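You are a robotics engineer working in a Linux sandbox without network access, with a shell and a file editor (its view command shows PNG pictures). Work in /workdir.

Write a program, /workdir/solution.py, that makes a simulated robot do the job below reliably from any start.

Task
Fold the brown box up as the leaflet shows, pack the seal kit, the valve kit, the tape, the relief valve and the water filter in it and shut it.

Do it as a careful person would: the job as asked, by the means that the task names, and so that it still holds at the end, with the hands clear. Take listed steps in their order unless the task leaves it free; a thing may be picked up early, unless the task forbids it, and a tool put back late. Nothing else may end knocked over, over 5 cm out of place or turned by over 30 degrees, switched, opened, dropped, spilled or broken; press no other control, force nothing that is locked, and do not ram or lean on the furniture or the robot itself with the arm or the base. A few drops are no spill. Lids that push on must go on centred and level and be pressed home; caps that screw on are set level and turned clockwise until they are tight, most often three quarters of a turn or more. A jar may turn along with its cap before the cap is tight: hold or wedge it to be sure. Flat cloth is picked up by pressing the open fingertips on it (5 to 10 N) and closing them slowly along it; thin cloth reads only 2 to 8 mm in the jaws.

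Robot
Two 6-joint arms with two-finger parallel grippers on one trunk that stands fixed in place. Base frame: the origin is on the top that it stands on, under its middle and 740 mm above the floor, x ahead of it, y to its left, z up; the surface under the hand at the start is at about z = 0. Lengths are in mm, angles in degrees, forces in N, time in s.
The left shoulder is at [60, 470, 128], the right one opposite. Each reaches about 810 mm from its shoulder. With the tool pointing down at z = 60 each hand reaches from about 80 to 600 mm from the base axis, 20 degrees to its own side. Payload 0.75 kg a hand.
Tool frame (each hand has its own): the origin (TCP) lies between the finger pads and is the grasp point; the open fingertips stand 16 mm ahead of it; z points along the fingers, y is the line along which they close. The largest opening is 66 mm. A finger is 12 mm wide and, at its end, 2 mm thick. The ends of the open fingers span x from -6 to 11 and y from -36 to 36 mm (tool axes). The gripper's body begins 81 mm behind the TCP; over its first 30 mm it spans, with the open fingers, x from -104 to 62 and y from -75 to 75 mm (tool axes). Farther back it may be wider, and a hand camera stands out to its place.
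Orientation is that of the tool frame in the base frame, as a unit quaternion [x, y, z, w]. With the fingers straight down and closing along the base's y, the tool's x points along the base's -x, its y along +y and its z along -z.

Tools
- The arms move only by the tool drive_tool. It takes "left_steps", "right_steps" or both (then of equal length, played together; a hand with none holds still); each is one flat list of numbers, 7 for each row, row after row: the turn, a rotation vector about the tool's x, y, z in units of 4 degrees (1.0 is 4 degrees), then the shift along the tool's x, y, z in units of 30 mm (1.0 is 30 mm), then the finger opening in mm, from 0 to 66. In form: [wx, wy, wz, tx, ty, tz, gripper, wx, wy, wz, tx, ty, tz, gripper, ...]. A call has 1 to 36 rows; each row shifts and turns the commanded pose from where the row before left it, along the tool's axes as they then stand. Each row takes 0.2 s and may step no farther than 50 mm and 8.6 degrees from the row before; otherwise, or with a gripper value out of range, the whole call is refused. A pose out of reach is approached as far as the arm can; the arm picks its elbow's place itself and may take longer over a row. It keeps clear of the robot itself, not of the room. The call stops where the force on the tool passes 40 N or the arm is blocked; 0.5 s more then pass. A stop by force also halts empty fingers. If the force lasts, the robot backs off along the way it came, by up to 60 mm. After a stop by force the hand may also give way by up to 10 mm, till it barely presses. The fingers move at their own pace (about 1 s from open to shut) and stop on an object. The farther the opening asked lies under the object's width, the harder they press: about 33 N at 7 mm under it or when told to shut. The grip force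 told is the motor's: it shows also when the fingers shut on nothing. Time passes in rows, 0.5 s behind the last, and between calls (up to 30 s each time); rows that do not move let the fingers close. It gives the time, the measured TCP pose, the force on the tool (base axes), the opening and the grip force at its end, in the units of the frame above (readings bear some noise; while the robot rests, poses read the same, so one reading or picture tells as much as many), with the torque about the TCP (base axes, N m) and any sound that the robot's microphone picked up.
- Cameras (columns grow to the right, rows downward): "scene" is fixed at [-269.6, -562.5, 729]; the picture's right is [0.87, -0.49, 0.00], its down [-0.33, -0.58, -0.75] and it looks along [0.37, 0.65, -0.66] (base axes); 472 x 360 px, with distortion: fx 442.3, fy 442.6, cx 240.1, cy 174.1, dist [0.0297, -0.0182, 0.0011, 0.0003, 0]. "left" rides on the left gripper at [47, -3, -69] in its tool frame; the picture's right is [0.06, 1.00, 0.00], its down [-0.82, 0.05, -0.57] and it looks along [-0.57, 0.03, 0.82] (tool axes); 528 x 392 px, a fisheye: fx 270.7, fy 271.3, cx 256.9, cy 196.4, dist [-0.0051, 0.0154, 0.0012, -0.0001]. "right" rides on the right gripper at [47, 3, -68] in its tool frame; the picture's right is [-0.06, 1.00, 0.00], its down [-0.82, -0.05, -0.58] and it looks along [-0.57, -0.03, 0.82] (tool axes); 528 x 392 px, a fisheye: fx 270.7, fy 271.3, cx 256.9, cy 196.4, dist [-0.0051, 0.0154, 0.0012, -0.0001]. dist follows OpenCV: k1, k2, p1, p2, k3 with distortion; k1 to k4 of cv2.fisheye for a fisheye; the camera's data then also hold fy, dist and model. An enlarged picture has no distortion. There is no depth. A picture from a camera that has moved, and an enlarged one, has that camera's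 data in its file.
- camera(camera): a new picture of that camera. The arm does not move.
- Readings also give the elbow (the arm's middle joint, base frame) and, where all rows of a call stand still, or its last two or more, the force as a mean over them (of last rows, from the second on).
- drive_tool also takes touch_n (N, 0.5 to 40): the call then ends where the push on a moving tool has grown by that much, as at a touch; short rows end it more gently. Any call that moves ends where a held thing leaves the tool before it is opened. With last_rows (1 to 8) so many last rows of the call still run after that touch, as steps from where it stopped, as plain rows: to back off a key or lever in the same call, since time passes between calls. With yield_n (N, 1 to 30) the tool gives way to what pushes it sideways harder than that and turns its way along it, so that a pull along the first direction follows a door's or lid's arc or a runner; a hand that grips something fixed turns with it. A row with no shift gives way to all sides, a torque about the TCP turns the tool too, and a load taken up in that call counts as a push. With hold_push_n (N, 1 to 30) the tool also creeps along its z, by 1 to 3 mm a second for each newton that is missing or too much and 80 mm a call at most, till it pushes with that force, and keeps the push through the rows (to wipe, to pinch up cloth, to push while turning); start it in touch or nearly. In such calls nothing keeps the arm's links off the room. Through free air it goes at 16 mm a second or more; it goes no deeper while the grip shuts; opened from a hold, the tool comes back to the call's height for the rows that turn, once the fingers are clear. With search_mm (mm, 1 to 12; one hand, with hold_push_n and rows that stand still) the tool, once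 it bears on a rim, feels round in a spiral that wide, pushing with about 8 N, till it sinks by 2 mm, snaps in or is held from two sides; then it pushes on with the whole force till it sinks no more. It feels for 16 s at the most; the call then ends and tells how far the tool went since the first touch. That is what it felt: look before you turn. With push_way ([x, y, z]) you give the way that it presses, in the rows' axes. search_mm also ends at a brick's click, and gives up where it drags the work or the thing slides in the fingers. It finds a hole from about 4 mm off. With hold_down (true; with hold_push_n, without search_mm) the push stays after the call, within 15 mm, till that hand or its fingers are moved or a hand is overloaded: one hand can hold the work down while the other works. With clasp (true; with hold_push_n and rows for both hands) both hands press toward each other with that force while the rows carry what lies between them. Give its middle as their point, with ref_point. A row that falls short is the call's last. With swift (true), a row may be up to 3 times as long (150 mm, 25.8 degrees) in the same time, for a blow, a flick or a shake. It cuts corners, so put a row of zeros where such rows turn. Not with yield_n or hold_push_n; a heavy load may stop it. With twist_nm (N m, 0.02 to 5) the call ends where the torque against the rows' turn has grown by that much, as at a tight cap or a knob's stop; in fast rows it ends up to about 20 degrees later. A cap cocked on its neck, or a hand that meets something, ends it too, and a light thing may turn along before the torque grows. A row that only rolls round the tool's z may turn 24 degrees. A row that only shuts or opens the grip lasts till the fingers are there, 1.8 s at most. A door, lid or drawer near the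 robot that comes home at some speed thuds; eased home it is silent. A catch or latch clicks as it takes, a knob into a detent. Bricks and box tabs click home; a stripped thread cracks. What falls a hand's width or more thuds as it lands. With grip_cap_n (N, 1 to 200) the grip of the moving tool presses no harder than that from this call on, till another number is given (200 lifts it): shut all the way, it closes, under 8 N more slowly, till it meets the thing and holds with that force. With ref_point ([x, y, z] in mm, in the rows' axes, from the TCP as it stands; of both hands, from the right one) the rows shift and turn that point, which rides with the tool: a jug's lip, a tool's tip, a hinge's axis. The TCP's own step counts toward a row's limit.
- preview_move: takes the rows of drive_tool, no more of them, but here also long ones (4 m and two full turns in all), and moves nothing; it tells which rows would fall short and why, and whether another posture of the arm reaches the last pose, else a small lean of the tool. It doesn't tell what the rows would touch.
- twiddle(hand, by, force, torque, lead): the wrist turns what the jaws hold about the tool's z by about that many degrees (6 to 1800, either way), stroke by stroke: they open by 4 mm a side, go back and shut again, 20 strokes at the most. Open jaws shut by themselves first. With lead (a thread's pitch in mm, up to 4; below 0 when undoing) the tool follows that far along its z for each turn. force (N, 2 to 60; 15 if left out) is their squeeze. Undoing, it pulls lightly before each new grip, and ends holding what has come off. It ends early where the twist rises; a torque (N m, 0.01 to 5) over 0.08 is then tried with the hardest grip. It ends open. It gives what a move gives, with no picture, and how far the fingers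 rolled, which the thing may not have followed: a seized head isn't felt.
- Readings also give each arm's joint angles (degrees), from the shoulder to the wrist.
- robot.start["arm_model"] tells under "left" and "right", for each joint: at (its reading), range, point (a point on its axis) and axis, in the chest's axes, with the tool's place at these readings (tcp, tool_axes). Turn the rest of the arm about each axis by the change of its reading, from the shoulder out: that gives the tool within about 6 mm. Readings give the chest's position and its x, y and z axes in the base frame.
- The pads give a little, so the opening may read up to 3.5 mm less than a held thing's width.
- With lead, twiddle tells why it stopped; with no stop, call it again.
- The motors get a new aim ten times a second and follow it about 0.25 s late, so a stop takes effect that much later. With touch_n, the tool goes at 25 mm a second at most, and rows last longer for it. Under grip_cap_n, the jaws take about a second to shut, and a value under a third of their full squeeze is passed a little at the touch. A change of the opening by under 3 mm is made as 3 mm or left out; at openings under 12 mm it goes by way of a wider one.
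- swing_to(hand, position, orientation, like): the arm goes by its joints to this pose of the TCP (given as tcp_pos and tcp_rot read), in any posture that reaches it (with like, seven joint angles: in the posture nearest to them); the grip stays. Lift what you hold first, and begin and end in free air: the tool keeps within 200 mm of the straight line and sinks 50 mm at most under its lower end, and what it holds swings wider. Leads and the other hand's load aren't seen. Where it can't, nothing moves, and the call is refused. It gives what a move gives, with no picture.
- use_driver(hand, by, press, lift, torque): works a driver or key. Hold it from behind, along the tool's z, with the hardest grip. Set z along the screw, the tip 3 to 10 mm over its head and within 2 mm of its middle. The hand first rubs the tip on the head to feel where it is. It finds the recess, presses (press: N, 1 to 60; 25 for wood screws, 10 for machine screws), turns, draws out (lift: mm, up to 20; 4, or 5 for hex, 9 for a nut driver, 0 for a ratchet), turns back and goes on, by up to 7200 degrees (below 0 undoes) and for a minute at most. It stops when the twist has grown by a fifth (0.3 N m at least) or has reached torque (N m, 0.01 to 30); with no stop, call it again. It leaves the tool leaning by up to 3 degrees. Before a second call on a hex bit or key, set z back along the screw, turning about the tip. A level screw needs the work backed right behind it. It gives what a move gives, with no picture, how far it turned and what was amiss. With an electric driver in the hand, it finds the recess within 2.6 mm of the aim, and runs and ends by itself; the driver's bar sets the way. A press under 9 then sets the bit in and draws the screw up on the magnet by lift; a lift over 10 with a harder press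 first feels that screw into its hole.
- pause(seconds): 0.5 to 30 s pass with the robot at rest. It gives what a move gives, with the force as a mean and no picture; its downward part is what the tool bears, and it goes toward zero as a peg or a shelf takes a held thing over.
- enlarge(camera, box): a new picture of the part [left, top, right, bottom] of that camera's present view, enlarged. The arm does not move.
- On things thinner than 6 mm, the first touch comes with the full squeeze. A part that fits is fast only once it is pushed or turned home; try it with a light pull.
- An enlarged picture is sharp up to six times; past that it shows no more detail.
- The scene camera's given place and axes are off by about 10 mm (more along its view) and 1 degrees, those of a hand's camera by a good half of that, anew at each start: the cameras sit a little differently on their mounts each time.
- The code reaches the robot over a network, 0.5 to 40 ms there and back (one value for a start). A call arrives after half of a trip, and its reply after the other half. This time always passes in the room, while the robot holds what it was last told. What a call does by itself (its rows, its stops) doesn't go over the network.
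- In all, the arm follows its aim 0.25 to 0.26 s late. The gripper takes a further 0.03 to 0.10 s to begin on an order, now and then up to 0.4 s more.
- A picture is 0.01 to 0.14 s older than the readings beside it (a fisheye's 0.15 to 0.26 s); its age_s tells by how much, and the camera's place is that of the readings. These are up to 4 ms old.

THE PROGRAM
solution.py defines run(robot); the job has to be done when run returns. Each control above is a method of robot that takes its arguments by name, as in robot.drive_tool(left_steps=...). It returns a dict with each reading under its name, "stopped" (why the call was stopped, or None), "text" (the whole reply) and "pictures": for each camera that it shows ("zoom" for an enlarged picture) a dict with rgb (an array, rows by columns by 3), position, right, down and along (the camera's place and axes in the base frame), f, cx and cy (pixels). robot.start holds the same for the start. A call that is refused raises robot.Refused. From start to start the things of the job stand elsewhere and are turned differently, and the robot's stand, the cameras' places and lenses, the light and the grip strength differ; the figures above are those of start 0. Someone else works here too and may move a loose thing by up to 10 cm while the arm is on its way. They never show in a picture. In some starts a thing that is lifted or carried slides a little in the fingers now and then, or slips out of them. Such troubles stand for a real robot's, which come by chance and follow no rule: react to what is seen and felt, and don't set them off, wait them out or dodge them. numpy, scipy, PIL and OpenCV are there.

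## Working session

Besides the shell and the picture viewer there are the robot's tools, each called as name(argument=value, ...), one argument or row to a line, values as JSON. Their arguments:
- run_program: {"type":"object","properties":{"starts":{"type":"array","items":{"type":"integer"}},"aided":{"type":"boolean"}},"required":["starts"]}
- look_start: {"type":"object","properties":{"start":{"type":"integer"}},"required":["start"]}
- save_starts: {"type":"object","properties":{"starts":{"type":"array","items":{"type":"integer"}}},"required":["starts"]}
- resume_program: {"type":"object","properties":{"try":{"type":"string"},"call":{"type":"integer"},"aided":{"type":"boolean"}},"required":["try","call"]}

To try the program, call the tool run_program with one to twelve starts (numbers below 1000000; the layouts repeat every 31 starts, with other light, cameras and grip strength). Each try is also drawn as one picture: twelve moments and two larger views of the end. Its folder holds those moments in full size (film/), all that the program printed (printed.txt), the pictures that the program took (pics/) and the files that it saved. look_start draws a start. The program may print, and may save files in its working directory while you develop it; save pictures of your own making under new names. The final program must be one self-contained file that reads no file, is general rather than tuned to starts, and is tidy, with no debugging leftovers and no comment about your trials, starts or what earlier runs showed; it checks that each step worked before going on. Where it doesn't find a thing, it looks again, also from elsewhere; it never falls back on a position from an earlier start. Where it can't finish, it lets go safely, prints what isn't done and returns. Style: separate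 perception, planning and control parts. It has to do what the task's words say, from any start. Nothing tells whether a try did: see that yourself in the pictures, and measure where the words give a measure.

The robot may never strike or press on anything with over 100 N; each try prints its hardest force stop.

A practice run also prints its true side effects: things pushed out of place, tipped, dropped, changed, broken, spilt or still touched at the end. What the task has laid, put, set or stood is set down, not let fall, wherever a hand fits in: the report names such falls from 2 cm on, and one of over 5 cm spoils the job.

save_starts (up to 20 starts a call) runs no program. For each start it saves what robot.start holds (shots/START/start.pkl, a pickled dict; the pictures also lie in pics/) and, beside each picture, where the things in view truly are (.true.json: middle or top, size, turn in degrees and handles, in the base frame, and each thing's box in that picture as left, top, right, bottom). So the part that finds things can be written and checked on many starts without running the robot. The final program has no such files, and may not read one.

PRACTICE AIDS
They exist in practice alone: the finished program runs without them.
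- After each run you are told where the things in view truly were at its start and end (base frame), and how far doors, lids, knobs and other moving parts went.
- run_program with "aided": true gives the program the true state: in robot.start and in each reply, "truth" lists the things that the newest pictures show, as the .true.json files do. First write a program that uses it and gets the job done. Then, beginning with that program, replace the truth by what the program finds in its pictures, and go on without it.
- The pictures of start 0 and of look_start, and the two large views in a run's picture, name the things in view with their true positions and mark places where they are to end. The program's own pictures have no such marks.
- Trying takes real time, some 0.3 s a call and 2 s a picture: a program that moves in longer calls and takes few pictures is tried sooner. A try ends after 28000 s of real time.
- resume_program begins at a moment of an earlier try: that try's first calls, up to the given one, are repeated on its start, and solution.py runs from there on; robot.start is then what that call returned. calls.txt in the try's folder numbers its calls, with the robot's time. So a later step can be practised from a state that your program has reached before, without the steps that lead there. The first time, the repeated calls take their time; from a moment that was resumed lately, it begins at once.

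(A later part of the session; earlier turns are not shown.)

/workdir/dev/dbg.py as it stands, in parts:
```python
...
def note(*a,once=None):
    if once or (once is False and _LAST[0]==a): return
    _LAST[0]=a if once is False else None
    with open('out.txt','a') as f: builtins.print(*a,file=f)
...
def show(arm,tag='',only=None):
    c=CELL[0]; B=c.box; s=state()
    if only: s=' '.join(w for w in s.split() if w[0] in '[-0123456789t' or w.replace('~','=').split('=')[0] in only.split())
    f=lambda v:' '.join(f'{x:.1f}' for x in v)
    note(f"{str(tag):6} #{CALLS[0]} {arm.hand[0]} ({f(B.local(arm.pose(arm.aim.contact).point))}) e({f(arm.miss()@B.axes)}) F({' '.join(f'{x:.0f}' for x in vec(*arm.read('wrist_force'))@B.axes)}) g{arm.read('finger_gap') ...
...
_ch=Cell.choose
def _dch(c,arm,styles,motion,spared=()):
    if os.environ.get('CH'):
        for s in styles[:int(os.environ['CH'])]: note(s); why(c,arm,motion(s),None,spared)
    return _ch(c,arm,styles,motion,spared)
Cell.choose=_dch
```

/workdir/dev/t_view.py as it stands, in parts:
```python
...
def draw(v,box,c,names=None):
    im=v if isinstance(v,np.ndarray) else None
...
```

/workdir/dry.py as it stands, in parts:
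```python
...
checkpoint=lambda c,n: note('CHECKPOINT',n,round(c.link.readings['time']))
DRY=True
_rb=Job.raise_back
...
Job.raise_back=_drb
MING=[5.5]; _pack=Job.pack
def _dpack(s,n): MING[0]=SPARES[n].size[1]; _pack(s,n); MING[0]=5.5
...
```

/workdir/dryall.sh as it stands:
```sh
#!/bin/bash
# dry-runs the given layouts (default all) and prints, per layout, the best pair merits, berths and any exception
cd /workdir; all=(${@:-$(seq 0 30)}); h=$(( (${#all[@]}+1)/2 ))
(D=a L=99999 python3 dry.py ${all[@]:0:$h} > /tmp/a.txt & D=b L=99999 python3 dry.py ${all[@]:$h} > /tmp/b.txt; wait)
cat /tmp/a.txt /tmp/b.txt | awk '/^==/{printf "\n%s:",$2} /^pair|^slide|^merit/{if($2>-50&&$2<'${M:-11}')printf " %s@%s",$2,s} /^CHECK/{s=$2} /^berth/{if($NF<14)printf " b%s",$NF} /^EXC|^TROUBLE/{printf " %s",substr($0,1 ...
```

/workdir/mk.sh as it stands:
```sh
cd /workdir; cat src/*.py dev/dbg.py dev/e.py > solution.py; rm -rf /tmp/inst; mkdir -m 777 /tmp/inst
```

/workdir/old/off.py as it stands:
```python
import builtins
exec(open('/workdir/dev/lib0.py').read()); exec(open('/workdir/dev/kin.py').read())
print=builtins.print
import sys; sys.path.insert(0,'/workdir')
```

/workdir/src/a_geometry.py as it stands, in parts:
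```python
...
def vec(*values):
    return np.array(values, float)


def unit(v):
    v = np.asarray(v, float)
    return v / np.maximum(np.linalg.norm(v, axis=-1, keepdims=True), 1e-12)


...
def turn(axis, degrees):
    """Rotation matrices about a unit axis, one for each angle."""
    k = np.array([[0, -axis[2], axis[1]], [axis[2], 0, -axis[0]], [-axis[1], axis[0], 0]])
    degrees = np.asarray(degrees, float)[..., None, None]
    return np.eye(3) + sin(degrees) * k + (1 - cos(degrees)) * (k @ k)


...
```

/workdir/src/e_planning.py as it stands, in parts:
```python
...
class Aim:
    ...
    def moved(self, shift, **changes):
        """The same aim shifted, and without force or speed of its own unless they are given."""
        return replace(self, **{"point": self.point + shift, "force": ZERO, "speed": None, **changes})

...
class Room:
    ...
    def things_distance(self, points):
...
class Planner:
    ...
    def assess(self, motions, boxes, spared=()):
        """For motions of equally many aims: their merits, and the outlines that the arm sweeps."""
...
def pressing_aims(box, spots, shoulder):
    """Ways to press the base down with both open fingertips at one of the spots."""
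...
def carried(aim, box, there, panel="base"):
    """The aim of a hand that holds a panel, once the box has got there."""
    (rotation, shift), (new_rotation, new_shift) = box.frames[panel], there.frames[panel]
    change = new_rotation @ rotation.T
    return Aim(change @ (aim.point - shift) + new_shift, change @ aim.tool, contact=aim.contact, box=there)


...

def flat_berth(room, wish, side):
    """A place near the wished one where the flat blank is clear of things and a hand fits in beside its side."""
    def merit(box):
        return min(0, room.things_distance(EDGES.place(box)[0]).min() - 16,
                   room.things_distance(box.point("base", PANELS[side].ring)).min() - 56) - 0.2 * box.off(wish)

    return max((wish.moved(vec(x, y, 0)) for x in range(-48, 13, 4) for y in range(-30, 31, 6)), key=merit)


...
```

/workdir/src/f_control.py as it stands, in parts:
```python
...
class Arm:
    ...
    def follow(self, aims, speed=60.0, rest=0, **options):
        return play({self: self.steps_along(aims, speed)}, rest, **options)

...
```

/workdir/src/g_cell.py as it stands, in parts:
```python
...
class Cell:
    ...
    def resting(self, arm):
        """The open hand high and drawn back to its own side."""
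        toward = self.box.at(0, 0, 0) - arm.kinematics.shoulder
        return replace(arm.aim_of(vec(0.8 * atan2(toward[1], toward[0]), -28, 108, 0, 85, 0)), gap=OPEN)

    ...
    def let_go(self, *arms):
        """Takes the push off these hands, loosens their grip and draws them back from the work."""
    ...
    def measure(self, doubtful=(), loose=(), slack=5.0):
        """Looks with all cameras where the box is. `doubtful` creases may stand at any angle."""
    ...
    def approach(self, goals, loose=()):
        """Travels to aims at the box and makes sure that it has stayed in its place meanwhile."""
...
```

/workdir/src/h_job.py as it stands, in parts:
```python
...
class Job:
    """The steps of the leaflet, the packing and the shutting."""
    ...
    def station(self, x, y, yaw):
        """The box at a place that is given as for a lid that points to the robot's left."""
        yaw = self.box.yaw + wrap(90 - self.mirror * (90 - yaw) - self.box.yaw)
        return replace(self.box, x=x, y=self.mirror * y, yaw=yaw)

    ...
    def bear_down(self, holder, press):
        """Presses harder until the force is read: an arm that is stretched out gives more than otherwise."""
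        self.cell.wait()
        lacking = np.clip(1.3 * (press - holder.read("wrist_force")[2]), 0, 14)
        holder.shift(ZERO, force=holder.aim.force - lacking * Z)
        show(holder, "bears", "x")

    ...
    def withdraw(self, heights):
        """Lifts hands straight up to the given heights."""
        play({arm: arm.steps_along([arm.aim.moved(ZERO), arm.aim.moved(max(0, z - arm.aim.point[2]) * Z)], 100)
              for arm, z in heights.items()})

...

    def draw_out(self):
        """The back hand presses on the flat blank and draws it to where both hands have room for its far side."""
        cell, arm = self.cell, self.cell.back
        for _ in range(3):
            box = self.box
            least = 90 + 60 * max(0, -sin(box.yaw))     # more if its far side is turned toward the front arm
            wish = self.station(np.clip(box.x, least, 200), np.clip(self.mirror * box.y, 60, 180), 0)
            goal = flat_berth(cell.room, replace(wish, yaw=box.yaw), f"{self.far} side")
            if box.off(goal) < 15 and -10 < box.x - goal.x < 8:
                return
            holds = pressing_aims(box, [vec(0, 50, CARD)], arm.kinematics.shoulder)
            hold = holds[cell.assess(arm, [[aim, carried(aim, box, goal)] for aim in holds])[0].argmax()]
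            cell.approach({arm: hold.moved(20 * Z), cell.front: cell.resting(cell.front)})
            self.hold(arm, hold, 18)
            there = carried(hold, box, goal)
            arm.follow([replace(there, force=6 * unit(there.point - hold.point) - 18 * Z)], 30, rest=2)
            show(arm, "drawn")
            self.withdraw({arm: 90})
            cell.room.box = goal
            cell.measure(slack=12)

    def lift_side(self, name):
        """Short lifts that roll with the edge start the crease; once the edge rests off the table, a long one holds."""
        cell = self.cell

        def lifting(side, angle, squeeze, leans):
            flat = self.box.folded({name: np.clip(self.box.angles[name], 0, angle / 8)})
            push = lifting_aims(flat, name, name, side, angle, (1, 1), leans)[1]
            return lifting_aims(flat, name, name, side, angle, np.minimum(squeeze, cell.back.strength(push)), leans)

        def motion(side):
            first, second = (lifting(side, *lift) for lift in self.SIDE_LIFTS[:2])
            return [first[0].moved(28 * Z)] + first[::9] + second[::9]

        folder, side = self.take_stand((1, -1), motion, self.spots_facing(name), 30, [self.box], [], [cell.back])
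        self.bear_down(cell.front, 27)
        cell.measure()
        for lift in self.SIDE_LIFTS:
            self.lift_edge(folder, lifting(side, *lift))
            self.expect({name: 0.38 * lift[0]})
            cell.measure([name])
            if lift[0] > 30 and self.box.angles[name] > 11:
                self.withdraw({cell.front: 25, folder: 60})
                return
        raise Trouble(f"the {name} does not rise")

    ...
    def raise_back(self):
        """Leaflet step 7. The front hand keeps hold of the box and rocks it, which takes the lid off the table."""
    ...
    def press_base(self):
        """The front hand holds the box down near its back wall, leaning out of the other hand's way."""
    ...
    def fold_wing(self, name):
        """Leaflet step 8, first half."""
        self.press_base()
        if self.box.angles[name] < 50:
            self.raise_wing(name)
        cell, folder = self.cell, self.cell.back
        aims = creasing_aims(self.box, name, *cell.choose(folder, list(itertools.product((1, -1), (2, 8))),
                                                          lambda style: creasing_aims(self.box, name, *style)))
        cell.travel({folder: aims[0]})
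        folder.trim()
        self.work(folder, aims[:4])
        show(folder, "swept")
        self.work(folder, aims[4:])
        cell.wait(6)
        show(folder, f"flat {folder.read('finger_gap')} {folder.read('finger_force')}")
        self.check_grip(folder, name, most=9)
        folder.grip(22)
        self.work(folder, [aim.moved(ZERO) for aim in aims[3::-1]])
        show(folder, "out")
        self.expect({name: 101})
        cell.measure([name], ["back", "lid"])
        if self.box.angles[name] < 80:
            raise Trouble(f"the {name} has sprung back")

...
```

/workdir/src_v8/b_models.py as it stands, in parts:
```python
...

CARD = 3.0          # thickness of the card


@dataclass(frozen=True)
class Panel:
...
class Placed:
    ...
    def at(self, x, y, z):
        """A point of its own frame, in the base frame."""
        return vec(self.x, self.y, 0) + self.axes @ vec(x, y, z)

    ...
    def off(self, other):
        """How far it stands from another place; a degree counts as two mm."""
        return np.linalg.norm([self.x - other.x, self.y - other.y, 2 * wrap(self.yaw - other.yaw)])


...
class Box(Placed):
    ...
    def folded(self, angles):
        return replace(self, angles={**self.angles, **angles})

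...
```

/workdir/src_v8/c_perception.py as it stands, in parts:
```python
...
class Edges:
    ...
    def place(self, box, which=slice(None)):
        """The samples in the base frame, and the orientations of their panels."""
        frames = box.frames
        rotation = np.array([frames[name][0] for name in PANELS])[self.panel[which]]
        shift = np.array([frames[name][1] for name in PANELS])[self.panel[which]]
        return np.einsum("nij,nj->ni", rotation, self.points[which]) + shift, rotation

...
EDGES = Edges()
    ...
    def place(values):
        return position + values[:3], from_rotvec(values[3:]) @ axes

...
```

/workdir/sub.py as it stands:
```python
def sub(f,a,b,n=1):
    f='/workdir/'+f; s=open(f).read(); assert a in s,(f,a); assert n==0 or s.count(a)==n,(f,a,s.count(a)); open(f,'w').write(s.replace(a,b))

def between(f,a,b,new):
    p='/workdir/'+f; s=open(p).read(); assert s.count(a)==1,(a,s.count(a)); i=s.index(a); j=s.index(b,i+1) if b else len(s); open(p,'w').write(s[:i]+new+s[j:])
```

```bash
cd /workdir && cat > p.py <<'E'
from sub import *
f='src/h_job.py'
between(f,'    SIDE_LIFTS = (','    LIFTING_LEANS =','''    SIDE_LIFTS = ((23, (23, 20), (3, -8)), (46, (20, 12), (6, 5)), (23, (26, 23), (0, -9)), (46, (24, 12), (6, 2)),
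                  (23, (29, 26), (3, -8)), (46, (24, 12), (8, 8)))
''')
E
python3 p.py; ./mk.sh; UP=0 V=1 python3 dry.py 18 | grep -E "brace|^lift|^push|pair" | cut -c1-30 | tr '\n' ';'; echo; S=8 LID=10 L=700 python3 dry.py 17;  M=3 ./dryall.sh
```

```text
pair -2.6 16.5 6.8;brace 0.7;brace 0.2;push   #42 l (117.3 -8.3 -5.7);brace 0.4;brace 0.2;lift   #43 l (122.3 -6.9 15.6);brace 0.85;brace 0.7;push   #46 l (122.3 -8.2 0.8) ;brace 0.92;lift   #47 l (121.8 -2.8 36.0);pair 3.3 12.5 2.0;pair -63.1 -83.2 16.1;
Trying again: the left hand has no room to work.
Trying again: the left hand has no room to work.
Trying again: the left hand has no room to work.
Trying again: the left hand has no room to work.
== 17 th [162.  205.5  -0.5] 14
way [149.2 206.8  -1.8] 14
pair 16.0 16.0 15.7
CHECKPOINT s6 317
berth [156.5  31.5   4. ] 4
way [159.2 118.5   1.8] 4
pair 15.0 14.5 15.7
CHECKPOINT s7 355
berth [156.5  33.    5.5] 4
merit 17.9 -1
merit 15.4 (0, 3, 28)
CHECKPOINT s8 390
berth [155.   50.5   6.5] 6
merit 17.8 -1
way [155.5  45.    5.2] 4
merit -174.3 1
berth [155.   50.5   6.5] 6
merit -174.3 1
berth [155.   50.5   6.5] 6
merit -174.3 1
berth [155.   50.5   6.5] 6
merit -174.3 1
berth [155.   50.5   6.5] 6
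merit -174.3 1
EXC choose:1579 < _dch:2670 < raise_wing:2223 < fold_wing:2233 < attempt:2512 < go:2646 < exp:2673 < run:2614 Trouble: the left hand has no room to work
real 31 cpu 33 [73 154 4] 


0: b0 b8 EXC turn_flap:2267 < fold_flap:2277 < attempt:2512 < go:2646 < exp:2673 < run:2614 TypeErr
1: EXC turn_flap:2267 < fold_flap:2277 < attempt:2512 < go:2646 < exp:2673 < run:2614 TypeErr
2: EXC turn_flap:2267 < fold_flap:2277 < attempt:2512 < go:2646 < exp:2673 < run:2614 TypeErr
3: b9 b11 b12 b12 2.3@s9 EXC turn_flap:2267 < fold_flap:2277 < attempt:2512 < go:2646 < exp:2673 < run:2614 TypeErr
4: EXC turn_flap:2267 < fold_flap:2277 < attempt:2512 < go:2646 < exp:2673 < run:2614 TypeErr
5: EXC turn_flap:2267 < fold_flap:2277 < attempt:2512 < go:2646 < exp:2673 < run:2614 TypeErr
6: EXC turn_flap:2267 < fold_flap:2277 < attempt:2512 < go:2646 < exp:2673 < run:2614 TypeErr
7: EXC turn_flap:2267 < fold_flap:2277 < attempt:2512 < go:2646 < exp:2673 < run:2614 TypeErr
8: b7 EXC turn_flap:2267 < fold_flap:2277 < attempt:2512 < go:2646 < exp:2673 < run:2614 TypeErr
9: b8 EXC turn_flap:2267 < fold_flap:2277 < attempt:2512 < go:2646 < exp:2673 < run:2614 TypeErr
10: EXC turn_flap:2267 < fold_flap:2277 < attempt:2512 < go:2646 < exp:2673 < run:2614 TypeErr
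11: EXC turn_flap:2267 < fold_flap:2277 < attempt:2512 < go:2646 < exp:2673 < run:2614 TypeErr
12: b3 b6 b7 b7 b7 EXC turn_flap:2267 < fold_flap:2277 < attempt:2512 < go:2646 < exp:2673 < run:2614 TypeErr
13: b8 EXC turn_flap:2267 < fold_flap:2277 < attempt:2512 < go:2646 < exp:2673 < run:2614 TypeErr
14: b8 b12 EXC turn_flap:2267 < fold_flap:2277 < attempt:2512 < go:2646 < exp:2673 < run:2614 TypeErr
15: b12 EXC turn_flap:2267 < fold_flap:2277 < attempt:2512 < go:2646 < exp:2673 < run:2614 TypeErr
16: EXC turn_flap:2267 < fold_flap:2277 < attempt:2512 < go:2646 < exp:2673 < run:2614 TypeErr
17: 2.1@cal b4 b4 b11 b11 -2.8@s9 -1.4@s9 b11 EXC turn_flap:2267 < fold_flap:2277 < attempt:2512 < go:2646 < exp:2673 < run:2614 TypeErr
18: -2.6@cal b8 b8 b11 b11 b9 EXC turn_flap:2267 < fold_flap:2277 < attempt:2512 < go:2646 < exp:2673 < run:2614 TypeErr
19: b4 b11 EXC turn_flap:2267 < fold_flap:2277 < attempt:2512 < go:2646 < exp:2673 < run:2614 TypeErr
20: b13 EXC turn_flap:2267 < fold_flap:2277 < attempt:2512 < go:2646 < exp:2673 < run:2614 TypeErr
21: -3.7@cal b7 EXC turn_flap:2267 < fold_flap:2277 < attempt:2512 < go:2646 < exp:2673 < run:2614 TypeErr
22: -0.4@cal b13 b13 EXC turn_flap:2267 < fold_flap:2277 < attempt:2512 < go:2646 < exp:2673 < run:2614 TypeErr
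23: b11 b10 b13 EXC turn_flap:2267 < fold_flap:2277 < attempt:2512 < go:2646 < exp:2673 < run:2614 TypeErr
24: b12 b12 EXC turn_flap:2267 < fold_flap:2277 < attempt:2512 < go:2646 < exp:2673 < run:2614 TypeErr
25: b4 b4 b6 b6 b7 EXC turn_flap:2267 < fold_flap:2277 < attempt:2512 < go:2646 < exp:2673 < run:2614 TypeErr
26: b10 EXC turn_flap:2267 < fold_flap:2277 < attempt:2512 < go:2646 < exp:2673 < run:2614 TypeErr
27: 2.2@cal b8 1.0@s9 0.7@s9 EXC turn_flap:2267 < fold_flap:2277 < attempt:2512 < go:2646 < exp:2673 < run:2614 TypeErr
28: 1.2@s9 EXC turn_flap:2267 < fold_flap:2277 < attempt:2512 < go:2646 < exp:2673 < run:2614 TypeErr
29: EXC turn_flap:2267 < fold_flap:2277 < attempt:2512 < go:2646 < exp:2673 < run:2614 TypeErr
30: b8 EXC turn_flap:2267 < fold_flap:2277 < attempt:2512 < go:2646 < exp:2673 < run:2614 TypeErr
```

```bash
cd /workdir && cat > p.py <<'E'
from sub import *
f='src/h_job.py'
between(f,'    def draw_out(self','    def lift_side(','''    def draw(self, spot, goal):
        """The back hand presses on a spot of the flat blank and draws it along."""
        cell, arm, box = self.cell, self.cell.back, self.box
        holds = pressing_aims(box, [spot], arm.kinematics.shoulder)
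        merits, _ = cell.assess(arm, [[aim, carried(aim, box, goal)] for aim in holds])
        note("draw", round(merits.max(), 1), vec(goal.x, goal.y, goal.yaw))
        hold = holds[merits.argmax()]
        cell.approach({arm: hold.moved(20 * Z), cell.front: cell.resting(cell.front)})
        self.hold(arm, hold, 18)
        there = carried(hold, box, goal)
        arm.follow([replace(there, force=6 * unit(there.point - hold.point) - 18 * Z)], 30, rest=2)
        show(arm, "drawn")
        self.withdraw({arm: 90})
        cell.room.box = goal
        cell.measure(slack=12)

    def draw_out(self):
        """Brings the flat blank to where both hands have room for its far side."""
        room, spot = self.cell.room, vec(125 * self.mirror, 55, CARD)
        askew = self.station(0, 0, 0).yaw - self.box.yaw
        if self.mirror * askew > 13:
            goal = slewed(self.box, spot, 0.7 * askew)
            if room.things_distance(EDGES.place(goal)[0]).min() > 16:
                self.draw(spot, goal)
        for _ in range(3):
            box = self.box
            wish = self.station(np.clip(box.x, 94, 200), np.clip(self.mirror * box.y, 60, 180), 0)
            goal = flat_berth(room, replace(wish, yaw=box.yaw), f"{self.far} side")
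            if box.off(goal) < 15 and -10 < box.x - goal.x < 8:
                return
            self.draw(BLANK_MIDDLE, goal)

''')
sub(f,'''        """Leaflet step 8, first half."""
        self.press_base()''','''        """Leaflet step 8, first half."""
        if self.box.lid_slope < 28:
            self.cell.let_go(self.cell.front)
            self.raise_back()
        self.press_base()''')
f='src/e_planning.py'
sub(f,'''def flat_berth(''','''def slewed(box, spot, by):
    """The flat blank once a fingertip on a spot has drawn it round its middle by that angle, which shifts it too."""
    turned = replace(box, yaw=box.yaw + by)
    arm = turn(Z, box.yaw + by / 2) @ (spot - BLANK_MIDDLE)
    shift = np.radians(by) * BLANK_SPREAD ** 2 * np.cross(Z, arm) / (arm @ arm)
    return turned.moved(box.at(*BLANK_MIDDLE) + shift - turned.at(*BLANK_MIDDLE))


def flat_berth(''')
sub('src/b_models.py','''CARD = 3.0          # thickness of the card
''','''CARD = 3.0                          # thickness of the card
BLANK_MIDDLE = vec(0, 52, CARD)     # about which the flat blank's weight lies
BLANK_SPREAD = 170.0                # how far from there, in the mean
''')
sub('dev/dbg.py','def _dch(c,arm,styles,motion,spared=()):','def _dch(c,arm,styles,motion,spared=(),**k):')
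sub('dev/dbg.py','_ch(c,arm,styles,motion,spared)','_ch(c,arm,styles,motion,spared,**k)')
sub('dry.py','MING=[5.5]; _pack','''_ff=Job.fold_flap
def _dff(s): _ff(s); s.cell.room.box=s.box.folded({'back':float(os.environ.get('B',28))})
Job.fold_flap=_dff
MING=[5.5]; _pack''')
E
python3 p.py; ./mk.sh; B=4 L=9999 python3 dry.py 18 21 | grep -v "^berth\|^way\|^ready" | sed 's/CHECKPOINT/CK/' | tr '\n' ';' | cut -c1-2200
```

```text
Trying again: the lid has not come along.;Trying again: the lid has not come along.;Trying again: the lid has not come along.;Trying again: the lid has not come along.;== 18 ready [0. 0. 0.] ('leaflet', array([0., 0., 0.])) ('board', array([0., 0., 0.]));CK cal 57;draw 16.9 [ 83.7 224.5  -6. ];draw 17.3 [ 86. 180.  -6.];pair 9.0 10.2 12.8;brace 0.92;pair 6.1 3.5 17.9;pair -65.1 -85.6 16.0;CK s0 123;pair 14.0 15.8 13.2;brace 0.92;brace 0.92;pair 17.0 17.4 16.9;CK s1 184;pair 14.9 14.3 17.2;CK s2 208;pair 10.8 9.1 17.8;pair -68.0 -89.4 16.6;CK s3 233;pair 16.9 16.6 17.8;CK s4 257;pair 16.0 16.2 15.7;CK s5 282;pair 16.0 16.0 15.7;CK s6 328;pair 14.9 14.5 15.7;CK s7 367;merit 17.9 -1;merit 15.6 (60, 5, 28);CK s8 402;merit 17.8 -1;merit 15.8 8;merit 8.0 (-1, 2);CK s9 456;merit 12.9 9;merit 3.2 (-1, 8);CK s10 489;merit 16.7 1;merit 15.4 (45, 1, 1);CK s11 534;merit 16.3 -1;merit 7.1 1;CK s12 555;merit 15.4 -1;merit 5.3 1;CK s13 577;merit 16.3 1;merit 17.0 1;CK s14 594;merit 15.8 -1;merit 8.3 -1;CK s15 612;merit 15.9 1;merit 15.4 1;CK s16 630;merit 15.5 (45, 1, 1);merit 14.2 (31, -1);merit 16.3 (1, 10, 10);shows -0.02 0.03;merit 14.2 (31, -1);merit 16.8 (1, 10, 10);shows -0.02 0.03;merit 14.2 (31, -1);merit 16.3 (1, 10, 10);shows -0.02 0.03;merit 14.2 (31, -1);merit 16.3 (1, 10, 10);shows -0.02 0.03;merit 14.2 (31, -1);merit 16.3 (1, 10, 10);shows -0.02 0.03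;EXC tuck_lid:2417 < shut:2444 < attempt:2536 < go:2670 < exp:2697 < run:2638 Trouble: the lid has not come along;real 50 cpu 51 [60 172 -20] ;;Trying again: the lid has not come along.;Trying again: the lid has not come along.;Trying again: the lid has not come along.;Trying again: the lid has not come along.;== 21 ready [0. 0. 0.] ('leaflet', array([0., 0., 0.])) ('board', array([0., 0., 0.]));CK cal 59;draw 16.9 [106.  232.1  -5.7];draw 17.2 [ 78.  180.   -5.7];pair 7.9 13.6 7.1;brace 0.92;pair 7.4 5.1 17.9;pair -63.7 -83.9 16.0;CK s0 125;pair 14.0 15.8 13.3;brace 0.92;brace 0.92;pair 17.1 17.4 17.0;CK s1 186;pair 15.2 14.6 17.1;CK s2 210;pair 10.5 8.7 17.9;pair -65.3 -86.0 16.7;CK s3 233;pair 16.9 16.6 17.9;CK s4 258;pair 14.4 16.2 13.9;CK s5 288;pair 16.0 16.0 15.7;CK s6 328;pair 14.9 14.5 15.3;CK s7 363;merit 1
```

```bash
cd /workdir && sed -i "/^if 'DRY' in globals(): Cell.shows/d" dev/dbg.py && sed -i 's/^DRY=True/DRY=True; Cell.shows=lambda c,b: True/' dry.py && ./mk.sh && B=14 M=1 ./dryall.sh 17 2
```

```text
17: b4 b4 b11 b11 -2.8@s9 -1.4@s9 b11 b11 b11 b11 b11 b11 b11
```

run_program(
  starts=[328,331,433,420,429,437,439,443,448,454,461,462],
  aided=true,
)

```text
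start 328: the program ran to its end; ended at 995 s after 650 calls; force stops 1, the hardest at 40 N; side effects: none; picture: runs/073_start328/film.png
truly, at the start (base frame, mm): brown box middle [60.0, 172.0, 2.0], turned -20.0 degrees; seal kit middle [13.0, -190.0, 22.0], turned -8.0 degrees; brown box inside top [60.0, 174.0, 3.0], turned -20.0 degrees; valve kit middle [3.0, -289.0, 22.0], turned -3.0 degrees; tape middle [112.0, -200.0, 21.0], turned -96.0 degrees; relief valve middle [107.0, -300.0, 23.0], turned -96.0 degrees; water filter middle [197.0, -259.0, 23.0], turned -6.0 degrees; brown box right lid wing middle [247.0, 333.0, 2.0], turned to 0.0 degrees (shut 90.0, open 0.0); brown box lid flap middle [164.0, 464.0, 2.0], turned to 0.0 degrees (shut 90.0, open 0.0); brown box lid middle [131.0, 371.0, 2.0], turned to 0.0 degrees (shut 90.0, open 0.0); brown box right back ear middle [221.0, 229.0, 2.0], turned to 0.0 degrees (shut 90.0, open 0.0); box leaflet middle [395.0, 109.0, 133.0], turned -97.0 degrees; spares board middle [92.0, -248.0, 6.0], turned -96.0 degrees; brown box back wall middle [96.0, 274.0, 2.0], turned to -0.0 degrees (shut 90.0, open 0.0); brown box left lid wing middle [16.0, 416.0, 2.0], turned to 0.0 degrees (shut 90.0, open 0.0); orange t-shirt middle [616.0, -284.0, 46.0], its own corners (two of the hem, then the upper outer ends) [[518.0, -241.0, 2.0], [550.0, -260.0, 1.0], [520.0, -324.0, 30.0], [520.0, -309.0, 4.0]], the middle of its top edge [675.0, -305.0, 79.0], 12% lying open
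truly, at the end (base frame, mm): brown box middle [169.0, 37.0, 2.0], turned 0.0 degrees; brown box back wall middle [170.0, 119.0, 28.0], turned to 87.8 degrees (shut 90.0, open 0.0); spares board middle [92.0, -248.0, 6.0], turned -96.0 degrees; brown box left back ear middle [93.0, 116.0, 28.0], turned to 89.5 degrees (shut 90.0, open 0.0); brown box wall top middle [168.0, -42.0, 55.0], turned to 79.8 degrees (shut 90.0, open 0.0); brown box lid middle [169.0, 44.0, 51.0], turned to 94.6 degrees (shut 90.0, open 0.0); box leaflet middle [407.0, 109.0, 133.0], turned -98.0 degrees; brown box front wall middle [168.0, -45.0, 28.0], turned to 89.6 degrees (shut 90.0, open 0.0); brown box inner wall middle [168.0, -38.0, 30.0], turned to 99.3 degrees (shut 90.0, open 0.0); brown box lid flap middle [168.0, -34.0, 26.0], turned to 85.2 degrees (shut 90.0, open 0.0); brown box right lid wing middle [267.0, 40.0, 31.0], turned to 101.5 degrees (shut 90.0, open 0.0); brown box right side middle [275.0, 36.0, 28.0], turned to 90.9 degrees (shut 90.0, open 0.0); brown box left lid wing middle [71.0, 42.0, 31.0], turned to 101.5 degrees (shut 90.0, open 0.0); brown box left side middle [63.0, 37.0, 28.0], turned to 90.3 degrees (shut 90.0, open 0.0)
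truly, parts that move: brown box right lid wing turns from 90 (shut) to 0 (open) degrees: 0 at the start, 0 to 172 on the way, 101.5 at the end; brown box lid flap turns from 90 (shut) to 0 (open) degrees: 0 at the start, -19.1 to 120.3 on the way, 85.2 at the end; brown box lid turns from 90 (shut) to 0 (open) degrees: 0 at the start, -0.6 to 94.6 on the way, 94.6 at the end; brown box right back ear turns from 90 (shut) to 0 (open) degrees: 0 at the start, -68.9 to 154.4 on the way, 89.5 at the end; brown box back wall turns from 90 (shut) to 0 (open) degrees: -0 at the start, -1.7 to 90.5 on the way, 87.8 at the end; brown box left lid wing turns from 90 (shut) to 0 (open) degrees: 0 at the start, -0.2 to 172 on the way, 101.5 at the end; brown box right side turns from 90 (shut) to 0 (open) degrees: 0 at the start, 0 to 158.3 on the way, 90.9 at the end; brown box right front ear turns from 90 (shut) to 0 (open) degrees: -0 at the start, -68.9 to 152.3 on the way, 89.6 at the end
Trying again: stopped in row 3 (left hand): the force on the tool passed its limit at 40 N (the readings are from after the stop); the commanded pose is now the measured one.

start 331: the program ran to its end; ended at 998 s after 640 calls; force stops 1, the hardest at 40 N; side effects: none; picture: runs/073_start331/film.png
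truly, at the start (base frame, mm): brown box middle [84.0, 182.0, 2.0], turned -19.0 degrees; seal kit middle [27.0, -139.0, 22.0], turned -9.0 degrees; brown box inside top [85.0, 183.0, 3.0], turned -19.0 degrees; valve kit middle [15.0, -238.0, 22.0], turned -4.0 degrees; tape middle [127.0, -152.0, 21.0], turned -97.0 degrees; relief valve middle [119.0, -251.0, 23.0], turned -97.0 degrees; water filter middle [210.0, -212.0, 23.0], turned -7.0 degrees; brown box right lid wing middle [270.0, 345.0, 2.0], turned to 0.0 degrees (shut 90.0, open 0.0); brown box lid flap middle [185.0, 475.0, 2.0], turned to 0.0 degrees (shut 90.0, open 0.0); brown box lid middle [153.0, 382.0, 2.0], turned to 0.0 degrees (shut 90.0, open 0.0); brown box right back ear middle [245.0, 240.0, 2.0], turned to 0.0 degrees (shut 90.0, open 0.0); spares board middle [105.0, -199.0, 6.0], turned -97.0 degrees; brown box back wall middle [119.0, 284.0, 2.0], turned to -0.0 degrees (shut 90.0, open 0.0); brown box left lid wing middle [38.0, 424.0, 2.0], turned to 0.0 degrees (shut 90.0, open 0.0); brown box right side middle [210.0, 138.0, 2.0], turned to 0.0 degrees (shut 90.0, open 0.0)
truly, at the end (base frame, mm): brown box back wall middle [171.0, 110.0, 28.0], turned to 87.8 degrees (shut 90.0, open 0.0); spares board middle [105.0, -199.0, 6.0], turned -97.0 degrees; brown box wall top middle [185.0, -51.0, 55.0], turned to 79.1 degrees (shut 90.0, open 0.0); brown box left back ear middle [95.0, 99.0, 28.0], turned to 89.5 degrees (shut 90.0, open 0.0); brown box front wall middle [185.0, -54.0, 28.0], turned to 89.6 degrees (shut 90.0, open 0.0); brown box lid middle [177.0, 34.0, 51.0], turned to 94.6 degrees (shut 90.0, open 0.0); brown box inner wall middle [184.0, -47.0, 30.0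], turned to 100.0 degrees (shut 90.0, open 0.0); brown box lid flap middle [184.0, -43.0, 26.0], turned to 85.2 degrees (shut 90.0, open 0.0); brown box right lid wing middle [275.0, 40.0, 31.0], turned to 101.3 degrees (shut 90.0, open 0.0); brown box right side middle [284.0, 36.0, 28.0], turned to 91.1 degrees (shut 90.0, open 0.0); brown box left lid wing middle [80.0, 24.0, 31.0], turned to 101.4 degrees (shut 90.0, open 0.0); brown box left side middle [72.0, 18.0, 28.0], turned to 89.8 degrees (shut 90.0, open 0.0); box leaflet middle [405.0, 9.0, 133.0], turned -90.0 degrees
truly, parts that move: brown box right lid wing turns from 90 (shut) to 0 (open) degrees: 0 at the start, 0 to 172 on the way, 101.3 at the end; brown box lid flap turns from 90 (shut) to 0 (open) degrees: 0 at the start, -22.1 to 130 on the way, 85.2 at the end; brown box lid turns from 90 (shut) to 0 (open) degrees: 0 at the start, -0.7 to 94.7 on the way, 94.6 at the end; brown box right back ear turns from 90 (shut) to 0 (open) degrees: 0 at the start, -69.5 to 153.7 on the way, 89.5 at the end; brown box back wall turns from 90 (shut) to 0 (open) degrees: -0 at the start, -1.3 to 90.5 on the way, 87.8 at the end; brown box left lid wing turns from 90 (shut) to 0 (open) degrees: 0 at the start, -0.4 to 172 on the way, 101.4 at the end; brown box right side turns from 90 (shut) to 0 (open) degrees: 0 at the start, 0 to 158.3 on the way, 91.1 at the end; brown box front wall turns from 90 (shut) to 0 (open) degrees: -0 at the start, -0.7 to 90.1 on the way, 89.6 at the end
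Trying again: stopped in row 4 (left hand): the force on the tool passed its limit at 40 N (the readings are from after the stop); the commanded pose is now the measured one.

start 433: the program ran to its end; ended at 952 s after 595 calls; force stops 0; side effects: none; picture: runs/073_start433/film.png
truly, at the start (base frame, mm): brown box middle [91.0, 166.0, 2.0], turned -8.0 degrees; seal kit middle [26.0, -159.0, 22.0], turned 6.0 degrees; brown box inside top [91.0, 168.0, 3.0], turned -8.0 degrees; valve kit middle [40.0, -258.0, 22.0], turned 11.0 degrees; tape middle [125.0, -146.0, 21.0], turned -82.0 degrees; relief valve middle [144.0, -244.0, 23.0], turned -82.0 degrees; water filter middle [221.0, -183.0, 23.0], turned 8.0 degrees; box leaflet middle [408.0, 80.0, 133.0], turned -94.0 degrees; brown box right front ear middle [208.0, 41.0, 2.0], turned to -0.0 degrees (shut 90.0, open 0.0); brown box right side middle [223.0, 147.0, 2.0], turned to 0.0 degrees (shut 90.0, open 0.0); brown box wall top middle [72.0, 29.0, 2.0], turned to -0.0 degrees (shut 90.0, open 0.0); brown box inner wall middle [67.0, 0.0, 2.0], turned to -0.0 degrees (shut 90.0, open 0.0); brown box front wall middle [76.0, 59.0, 2.0], turned to -0.0 degrees (shut 90.0, open 0.0); spares board middle [117.0, -197.0, 6.0], turned -82.0 degrees; brown box right back ear middle [238.0, 254.0, 2.0], turned to 0.0 degrees (shut 90.0, open 0.0); brown box back wall middle [106.0, 273.0, 2.0], turned to -0.0 degrees (shut 90.0, open 0.0)
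truly, at the end (base frame, mm): brown box middle [175.0, 29.0, 2.0], turned 6.0 degrees; spares board middle [117.0, -197.0, 6.0], turned -82.0 degrees; brown box back wall middle [167.0, 111.0, 28.0], turned to 87.8 degrees (shut 90.0, open 0.0); brown box wall top middle [183.0, -49.0, 55.0], turned to 79.8 degrees (shut 90.0, open 0.0); brown box lid middle [175.0, 36.0, 51.0], turned to 94.6 degrees (shut 90.0, open 0.0); brown box front wall middle [183.0, -53.0, 28.0], turned to 89.6 degrees (shut 90.0, open 0.0); brown box inner wall middle [183.0, -45.0, 30.0], turned to 99.3 degrees (shut 90.0, open 0.0); box leaflet middle [409.0, 79.0, 133.0], turned -94.0 degrees; brown box right side middle [281.0, 39.0, 28.0], turned to 91.2 degrees (shut 90.0, open 0.0); brown box left lid wing middle [77.0, 24.0, 31.0], turned to 101.4 degrees (shut 90.0, open 0.0); brown box left side middle [69.0, 19.0, 28.0], turned to 89.8 degrees (shut 90.0, open 0.0)
truly, parts that move: brown box right front ear turns from 90 (shut) to 0 (open) degrees: -0 at the start, -71.9 to 151.9 on the way, 89.6 at the end; brown box right side turns from 90 (shut) to 0 (open) degrees: 0 at the start, 0 to 159 on the way, 91.2 at the end; brown box wall top turns from 90 (shut) to 0 (open) degrees: -0 at the start, -0.2 to 97.1 on the way, 79.8 at the end; brown box inner wall turns from 90 (shut) to 0 (open) degrees: -0 at the start, -0.1 to 109.1 on the way, 99.3 at the end; brown box front wall turns from 90 (shut) to 0 (open) degrees: -0 at the start, -2.5 to 90.5 on the way, 89.6 at the end; brown box right back ear turns from 90 (shut) to 0 (open) degrees: 0 at the start, -71.9 to 156.1 on the way, 89.5 at the end; brown box back wall turns from 90 (shut) to 0 (open) degrees: -0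 at the start, -1.1 to 90.5 on the way, 87.8 at the end; brown box lid turns from 90 (shut) to 0 (open) degrees: 0 at the start, -0.6 to 94.6 on the way, 94.6 at the end

start 420: the program ran to its end; ended at 1017 s after 629 calls; force stops 0; side effects: none; picture: runs/073_start420/film.png
truly, at the start (base frame, mm): brown box middle [73.0, 154.0, 2.0], turned 4.0 degrees; seal kit middle [59.0, -198.0, 22.0], turned -3.0 degrees; brown box inside top [73.0, 156.0, 3.0], turned 4.0 degrees; valve kit middle [58.0, -298.0, 22.0], turned 2.0 degrees; tape middle [159.0, -199.0, 21.0], turned -91.0 degrees; relief valve middle [163.0, -299.0, 23.0], turned -91.0 degrees; water filter middle [248.0, -250.0, 23.0], turned -1.0 degrees; brown box right lid wing middle [181.0, 376.0, 2.0], turned to 0.0 degrees (shut 90.0, open 0.0); orange t-shirt middle [616.0, -284.0, 46.0], its own corners (two of the hem, then the upper outer ends) [[518.0, -241.0, 2.0], [550.0, -260.0, 1.0], [520.0, -324.0, 30.0], [520.0, -309.0, 4.0]], the middle of its top edge [675.0, -305.0, 79.0], 12% lying open; brown box right back ear middle [199.0, 270.0, 2.0], turned to 0.0 degrees (shut 90.0, open 0.0); box leaflet middle [385.0, 135.0, 133.0], turned -95.0 degrees; spares board middle [143.0, -249.0, 6.0], turned -91.0 degrees; brown box lid middle [59.0, 365.0, 2.0], turned to 0.0 degrees (shut 90.0, open 0.0); brown box right side middle [206.0, 163.0, 2.0], turned to 0.0 degrees (shut 90.0, open 0.0); brown box back wall middle [66.0, 262.0, 2.0], turned to -0.0 degrees (shut 90.0, open 0.0)
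truly, at the end (base frame, mm): brown box middle [167.0, -13.0, 2.0], turned -1.0 degrees; brown box wall top middle [165.0, -92.0, 55.0], turned to 79.0 degrees (shut 90.0, open 0.0); spares board middle [143.0, -249.0, 6.0], turned -91.0 degrees; brown box front wall middle [165.0, -95.0, 28.0], turned to 89.6 degrees (shut 90.0, open 0.0); brown box inner wall middle [165.0, -88.0, 30.0], turned to 100.1 degrees (shut 90.0, open 0.0); box leaflet middle [387.0, 135.0, 133.0], turned -94.0 degrees; brown box back wall middle [169.0, 69.0, 28.0], turned to 87.8 degrees (shut 90.0, open 0.0); brown box lid middle [167.0, -6.0, 51.0], turned to 94.6 degrees (shut 90.0, open 0.0); brown box right side middle [273.0, -16.0, 28.0], turned to 91.2 degrees (shut 90.0, open 0.0); brown box left side middle [60.0, -11.0, 28.0], turned to 89.8 degrees (shut 90.0, open 0.0)
truly, parts that move: brown box right lid wing turns from 90 (shut) to 0 (open) degrees: 0 at the start, -1.1 to 172 on the way, 101.7 at the end; brown box right back ear turns from 90 (shut) to 0 (open) degrees: 0 at the start, -68.3 to 157.3 on the way, 89.5 at the end; brown box lid turns from 90 (shut) to 0 (open) degrees: 0 at the start, -1.1 to 94.7 on the way, 94.6 at the end; brown box right side turns from 90 (shut) to 0 (open) degrees: 0 at the start, 0 to 157.9 on the way, 91.2 at the end; brown box back wall turns from 90 (shut) to 0 (open) degrees: -0 at the start, -1.5 to 90.5 on the way, 87.8 at the end; brown box right front ear turns from 90 (shut) to 0 (open) degrees: -0 at the start, -68.3 to 150.6 on the way, 89.6 at the end; brown box front wall turns from 90 (shut) to 0 (open) degrees: -0 at the start, -2.6 to 90.5 on the way, 89.6 at the end; brown box left front ear turns from 90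 (shut) to 0 (open) degrees: -0 at the start, -71 to 144.6 on the way, 89.6 at the end

start 429: the program ran to its end; ended at 974 s after 601 calls; force stops 0; side effects: none; picture: runs/073_start429/film.png
truly, at the start (base frame, mm): brown box middle [71.0, 164.0, 2.0], turned -9.0 degrees; seal kit middle [23.0, -162.0, 22.0], turned 2.0 degrees; brown box inside top [71.0, 165.0, 3.0], turned -9.0 degrees; valve kit middle [30.0, -262.0, 22.0], turned 7.0 degrees; tape middle [123.0, -155.0, 21.0], turned -86.0 degrees; relief valve middle [135.0, -255.0, 23.0], turned -86.0 degrees; water filter middle [216.0, -199.0, 23.0], turned 4.0 degrees; brown box right lid wing middle [225.0, 357.0, 2.0], turned to 0.0 degrees (shut 90.0, open 0.0); brown box lid flap middle [118.0, 470.0, 2.0], turned to 0.0 degrees (shut 90.0, open 0.0); brown box right back ear middle [219.0, 249.0, 2.0], turned to 0.0 degrees (shut 90.0, open 0.0); brown box lid middle [103.0, 372.0, 2.0], turned to 0.0 degrees (shut 90.0, open 0.0); spares board middle [111.0, -206.0, 6.0], turned -86.0 degrees; brown box back wall middle [87.0, 271.0, 2.0], turned to -0.0 degrees (shut 90.0, open 0.0); box leaflet middle [450.0, 70.0, 133.0], turned -82.0 degrees; brown box right side middle [202.0, 143.0, 2.0], turned to 0.0 degrees (shut 90.0, open 0.0); orange t-shirt middle [616.0, -284.0, 46.0], its own corners (two of the hem, then the upper outer ends) [[518.0, -241.0, 2.0], [550.0, -260.0, 1.0], [520.0, -324.0, 30.0], [520.0, -309.0, 4.0]], the middle of its top edge [675.0, -305.0, 79.0], 12% lying open
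truly, at the end (base frame, mm): brown box middle [170.0, 29.0, 2.0], turned 5.0 degrees; spares board middle [111.0, -206.0, 6.0], turned -86.0 degrees; brown box back wall middle [162.0, 112.0, 28.0], turned to 87.8 degrees (shut 90.0, open 0.0); brown box wall top middle [177.0, -49.0, 55.0], turned to 78.8 degrees (shut 90.0, open 0.0); brown box front wall middle [177.0, -52.0, 28.0], turned to 89.6 degrees (shut 90.0, open 0.0); brown box lid middle [169.0, 36.0, 53.0], turned to 93.4 degrees (shut 90.0, open 0.0); brown box inner wall middle [176.0, -45.0, 30.0], turned to 100.3 degrees (shut 90.0, open 0.0); brown box lid flap middle [176.0, -41.0, 29.0], turned to 86.4 degrees (shut 90.0, open 0.0); brown box right lid wing middle [267.0, 42.0, 33.0], turned to 101.7 degrees (shut 90.0, open 0.0); brown box right side middle [275.0, 39.0, 28.0], turned to 91.2 degrees (shut 90.0, open 0.0); brown box left lid wing middle [72.0, 25.0, 33.0], turned to 101.7 degrees (shut 90.0, open 0.0); brown box left side middle [64.0, 20.0, 28.0], turned to 91.0 degrees (shut 90.0, open 0.0); box leaflet middle [450.0, 70.0, 133.0], turned -82.0 degrees
truly, parts that move: brown box right lid wing turns from 90 (shut) to 0 (open) degrees: 0 at the start, 0 to 172 on the way, 101.7 at the end; brown box lid flap turns from 90 (shut) to 0 (open) degrees: 0 at the start, -25.3 to 126.9 on the way, 86.4 at the end; brown box right back ear turns from 90 (shut) to 0 (open) degrees: 0 at the start, -68.3 to 154.1 on the way, 91.1 at the end; brown box lid turns from 90 (shut) to 0 (open) degrees: 0 at the start, -0.6 to 93.4 on the way, 93.4 at the end; brown box back wall turns from 90 (shut) to 0 (open) degrees: -0 at the start, -1.4 to 90.5 on the way, 87.8 at the end; brown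 box right side turns from 90 (shut) to 0 (open) degrees: 0 at the start, 0 to 157.7 on the way, 91.2 at the end; brown box front wall turns from 90 (shut) to 0 (open) degrees: -0 at the start, -2 to 90.5 on the way, 89.6 at the end; brown box left side turns from 90 (shut) to 0 (open) degrees: 0 at the start, 0 to 158 on the way, 91 at the end

start 437: the program ran to its end; ended at 179 s after 135 calls; force stops 0; side effects: kit box is still touched; picture: runs/073_start437/film.png
truly, at the start (base frame, mm): brown box middle [88.0, 169.0, 2.0], turned 15.0 degrees; seal kit middle [29.0, -149.0, 22.0], turned -14.0 degrees; brown box inside top [87.0, 171.0, 3.0], turned 15.0 degrees; valve kit middle [9.0, -247.0, 22.0], turned -9.0 degrees; tape middle [127.0, -170.0, 21.0], turned -102.0 degrees; relief valve middle [112.0, -269.0, 23.0], turned -102.0 degrees; water filter middle [205.0, -237.0, 23.0], turned -12.0 degrees; box leaflet middle [390.0, 80.0, 133.0], turned -92.0 degrees; brown box right front ear middle [244.0, 99.0, 2.0], turned to -0.0 degrees (shut 90.0, open 0.0); brown box inner wall middle [130.0, 7.0, 2.0], turned to -0.0 degrees (shut 90.0, open 0.0); brown box wall top middle [123.0, 35.0, 2.0], turned to -0.0 degrees (shut 90.0, open 0.0); brown box front wall middle [115.0, 64.0, 2.0], turned to -0.0 degrees (shut 90.0, open 0.0); brown box right side middle [216.0, 203.0, 2.0], turned to 0.0 degrees (shut 90.0, open 0.0); spares board middle [102.0, -216.0, 6.0], turned -102.0 degrees; brown box left front ear middle [-13.0, 31.0, 2.0], turned to -0.0 degrees (shut 90.0, open 0.0); brown box right back ear middle [189.0, 307.0, 2.0], turned to 0.0 degrees (shut 90.0, open 0.0)
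truly, at the end (base frame, mm): brown box middle [67.0, 172.0, 2.0], turned 14.0 degrees; seal kit middle [29.0, -149.0, 22.0], turned -14.0 degrees; brown box inside top [67.0, 173.0, 3.0], turned 14.0 degrees; valve kit middle [9.0, -247.0, 22.0], turned -9.0 degrees; tape middle [127.0, -170.0, 21.0], turned -102.0 degrees; water filter middle [205.0, -237.0, 23.0], turned -12.0 degrees; brown box right side middle [196.0, 204.0, 2.0], turned to 0.1 degrees (shut 90.0, open 0.0); brown box left side middle [-62.0, 139.0, 2.0], turned to 0.2 degrees (shut 90.0, open 0.0); brown box right front ear middle [223.0, 100.0, 2.0], turned to -0.0 degrees (shut 90.0, open 0.0); brown box back wall middle [41.0, 276.0, 2.0], turned to 0.0 degrees (shut 90.0, open 0.0); brown box front wall middle [94.0, 67.0, 2.0], turned to 0.0 degrees (shut 90.0, open 0.0); brown box right back ear middle [170.0, 309.0, 2.0], turned to 0.1 degrees (shut 90.0, open 0.0); brown box left back ear middle [-88.0, 243.0, 2.0], turned to 0.2 degrees (shut 90.0, open 0.0); brown box left front ear middle [-35.0, 34.0, 2.0], turned to -0.0 degrees (shut 90.0, open 0.0); brown box wall top middle [102.0, 38.0, 2.0], turned to -0.0 degrees (shut 90.0, open 0.0); brown box inner wall middle [109.0, 9.0, 2.0], turned to -0.0 degrees (shut 90.0, open 0.0)
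truly, parts that move: brown box right front ear turns from 90 (shut) to 0 (open) degrees: -0 at the start, -0 to -0 on the way, -0 at the end; brown box inner wall turns from 90 (shut) to 0 (open) degrees: -0 at the start, -0 to -0 on the way, -0 at the end; brown box wall top turns from 90 (shut) to 0 (open) degrees: -0 at the start, -0 to -0 on the way, -0 at the end; brown box front wall turns from 90 (shut) to 0 (open) degrees: -0 at the start, -0 to 0.1 on the way, 0 at the end; brown box right side turns from 90 (shut) to 0 (open) degrees: 0 at the start, 0 to 0.2 on the way, 0.1 at the end; brown box left front ear turns from 90 (shut) to 0 (open) degrees: -0 at the start, -0 to -0 on the way, -0 at the end; brown box right back ear turns from 90 (shut) to 0 (open) degrees: 0 at the start, 0 to 0.1 on the way, 0.1 at the end; brown box back wall turns from 90 (shut) to 0 (open) degrees: -0 at the start, -0 to 0.1 on the way, 0 at the end
Trying again: a move fell short.
Trying again: a move fell short.
Trying again: a move fell short.
Trying again: a move fell short.

start 439: the program ran to its end; ended at 207 s after 125 calls; force stops 0; side effects: kit box is still touched; picture: runs/073_start439/film.png
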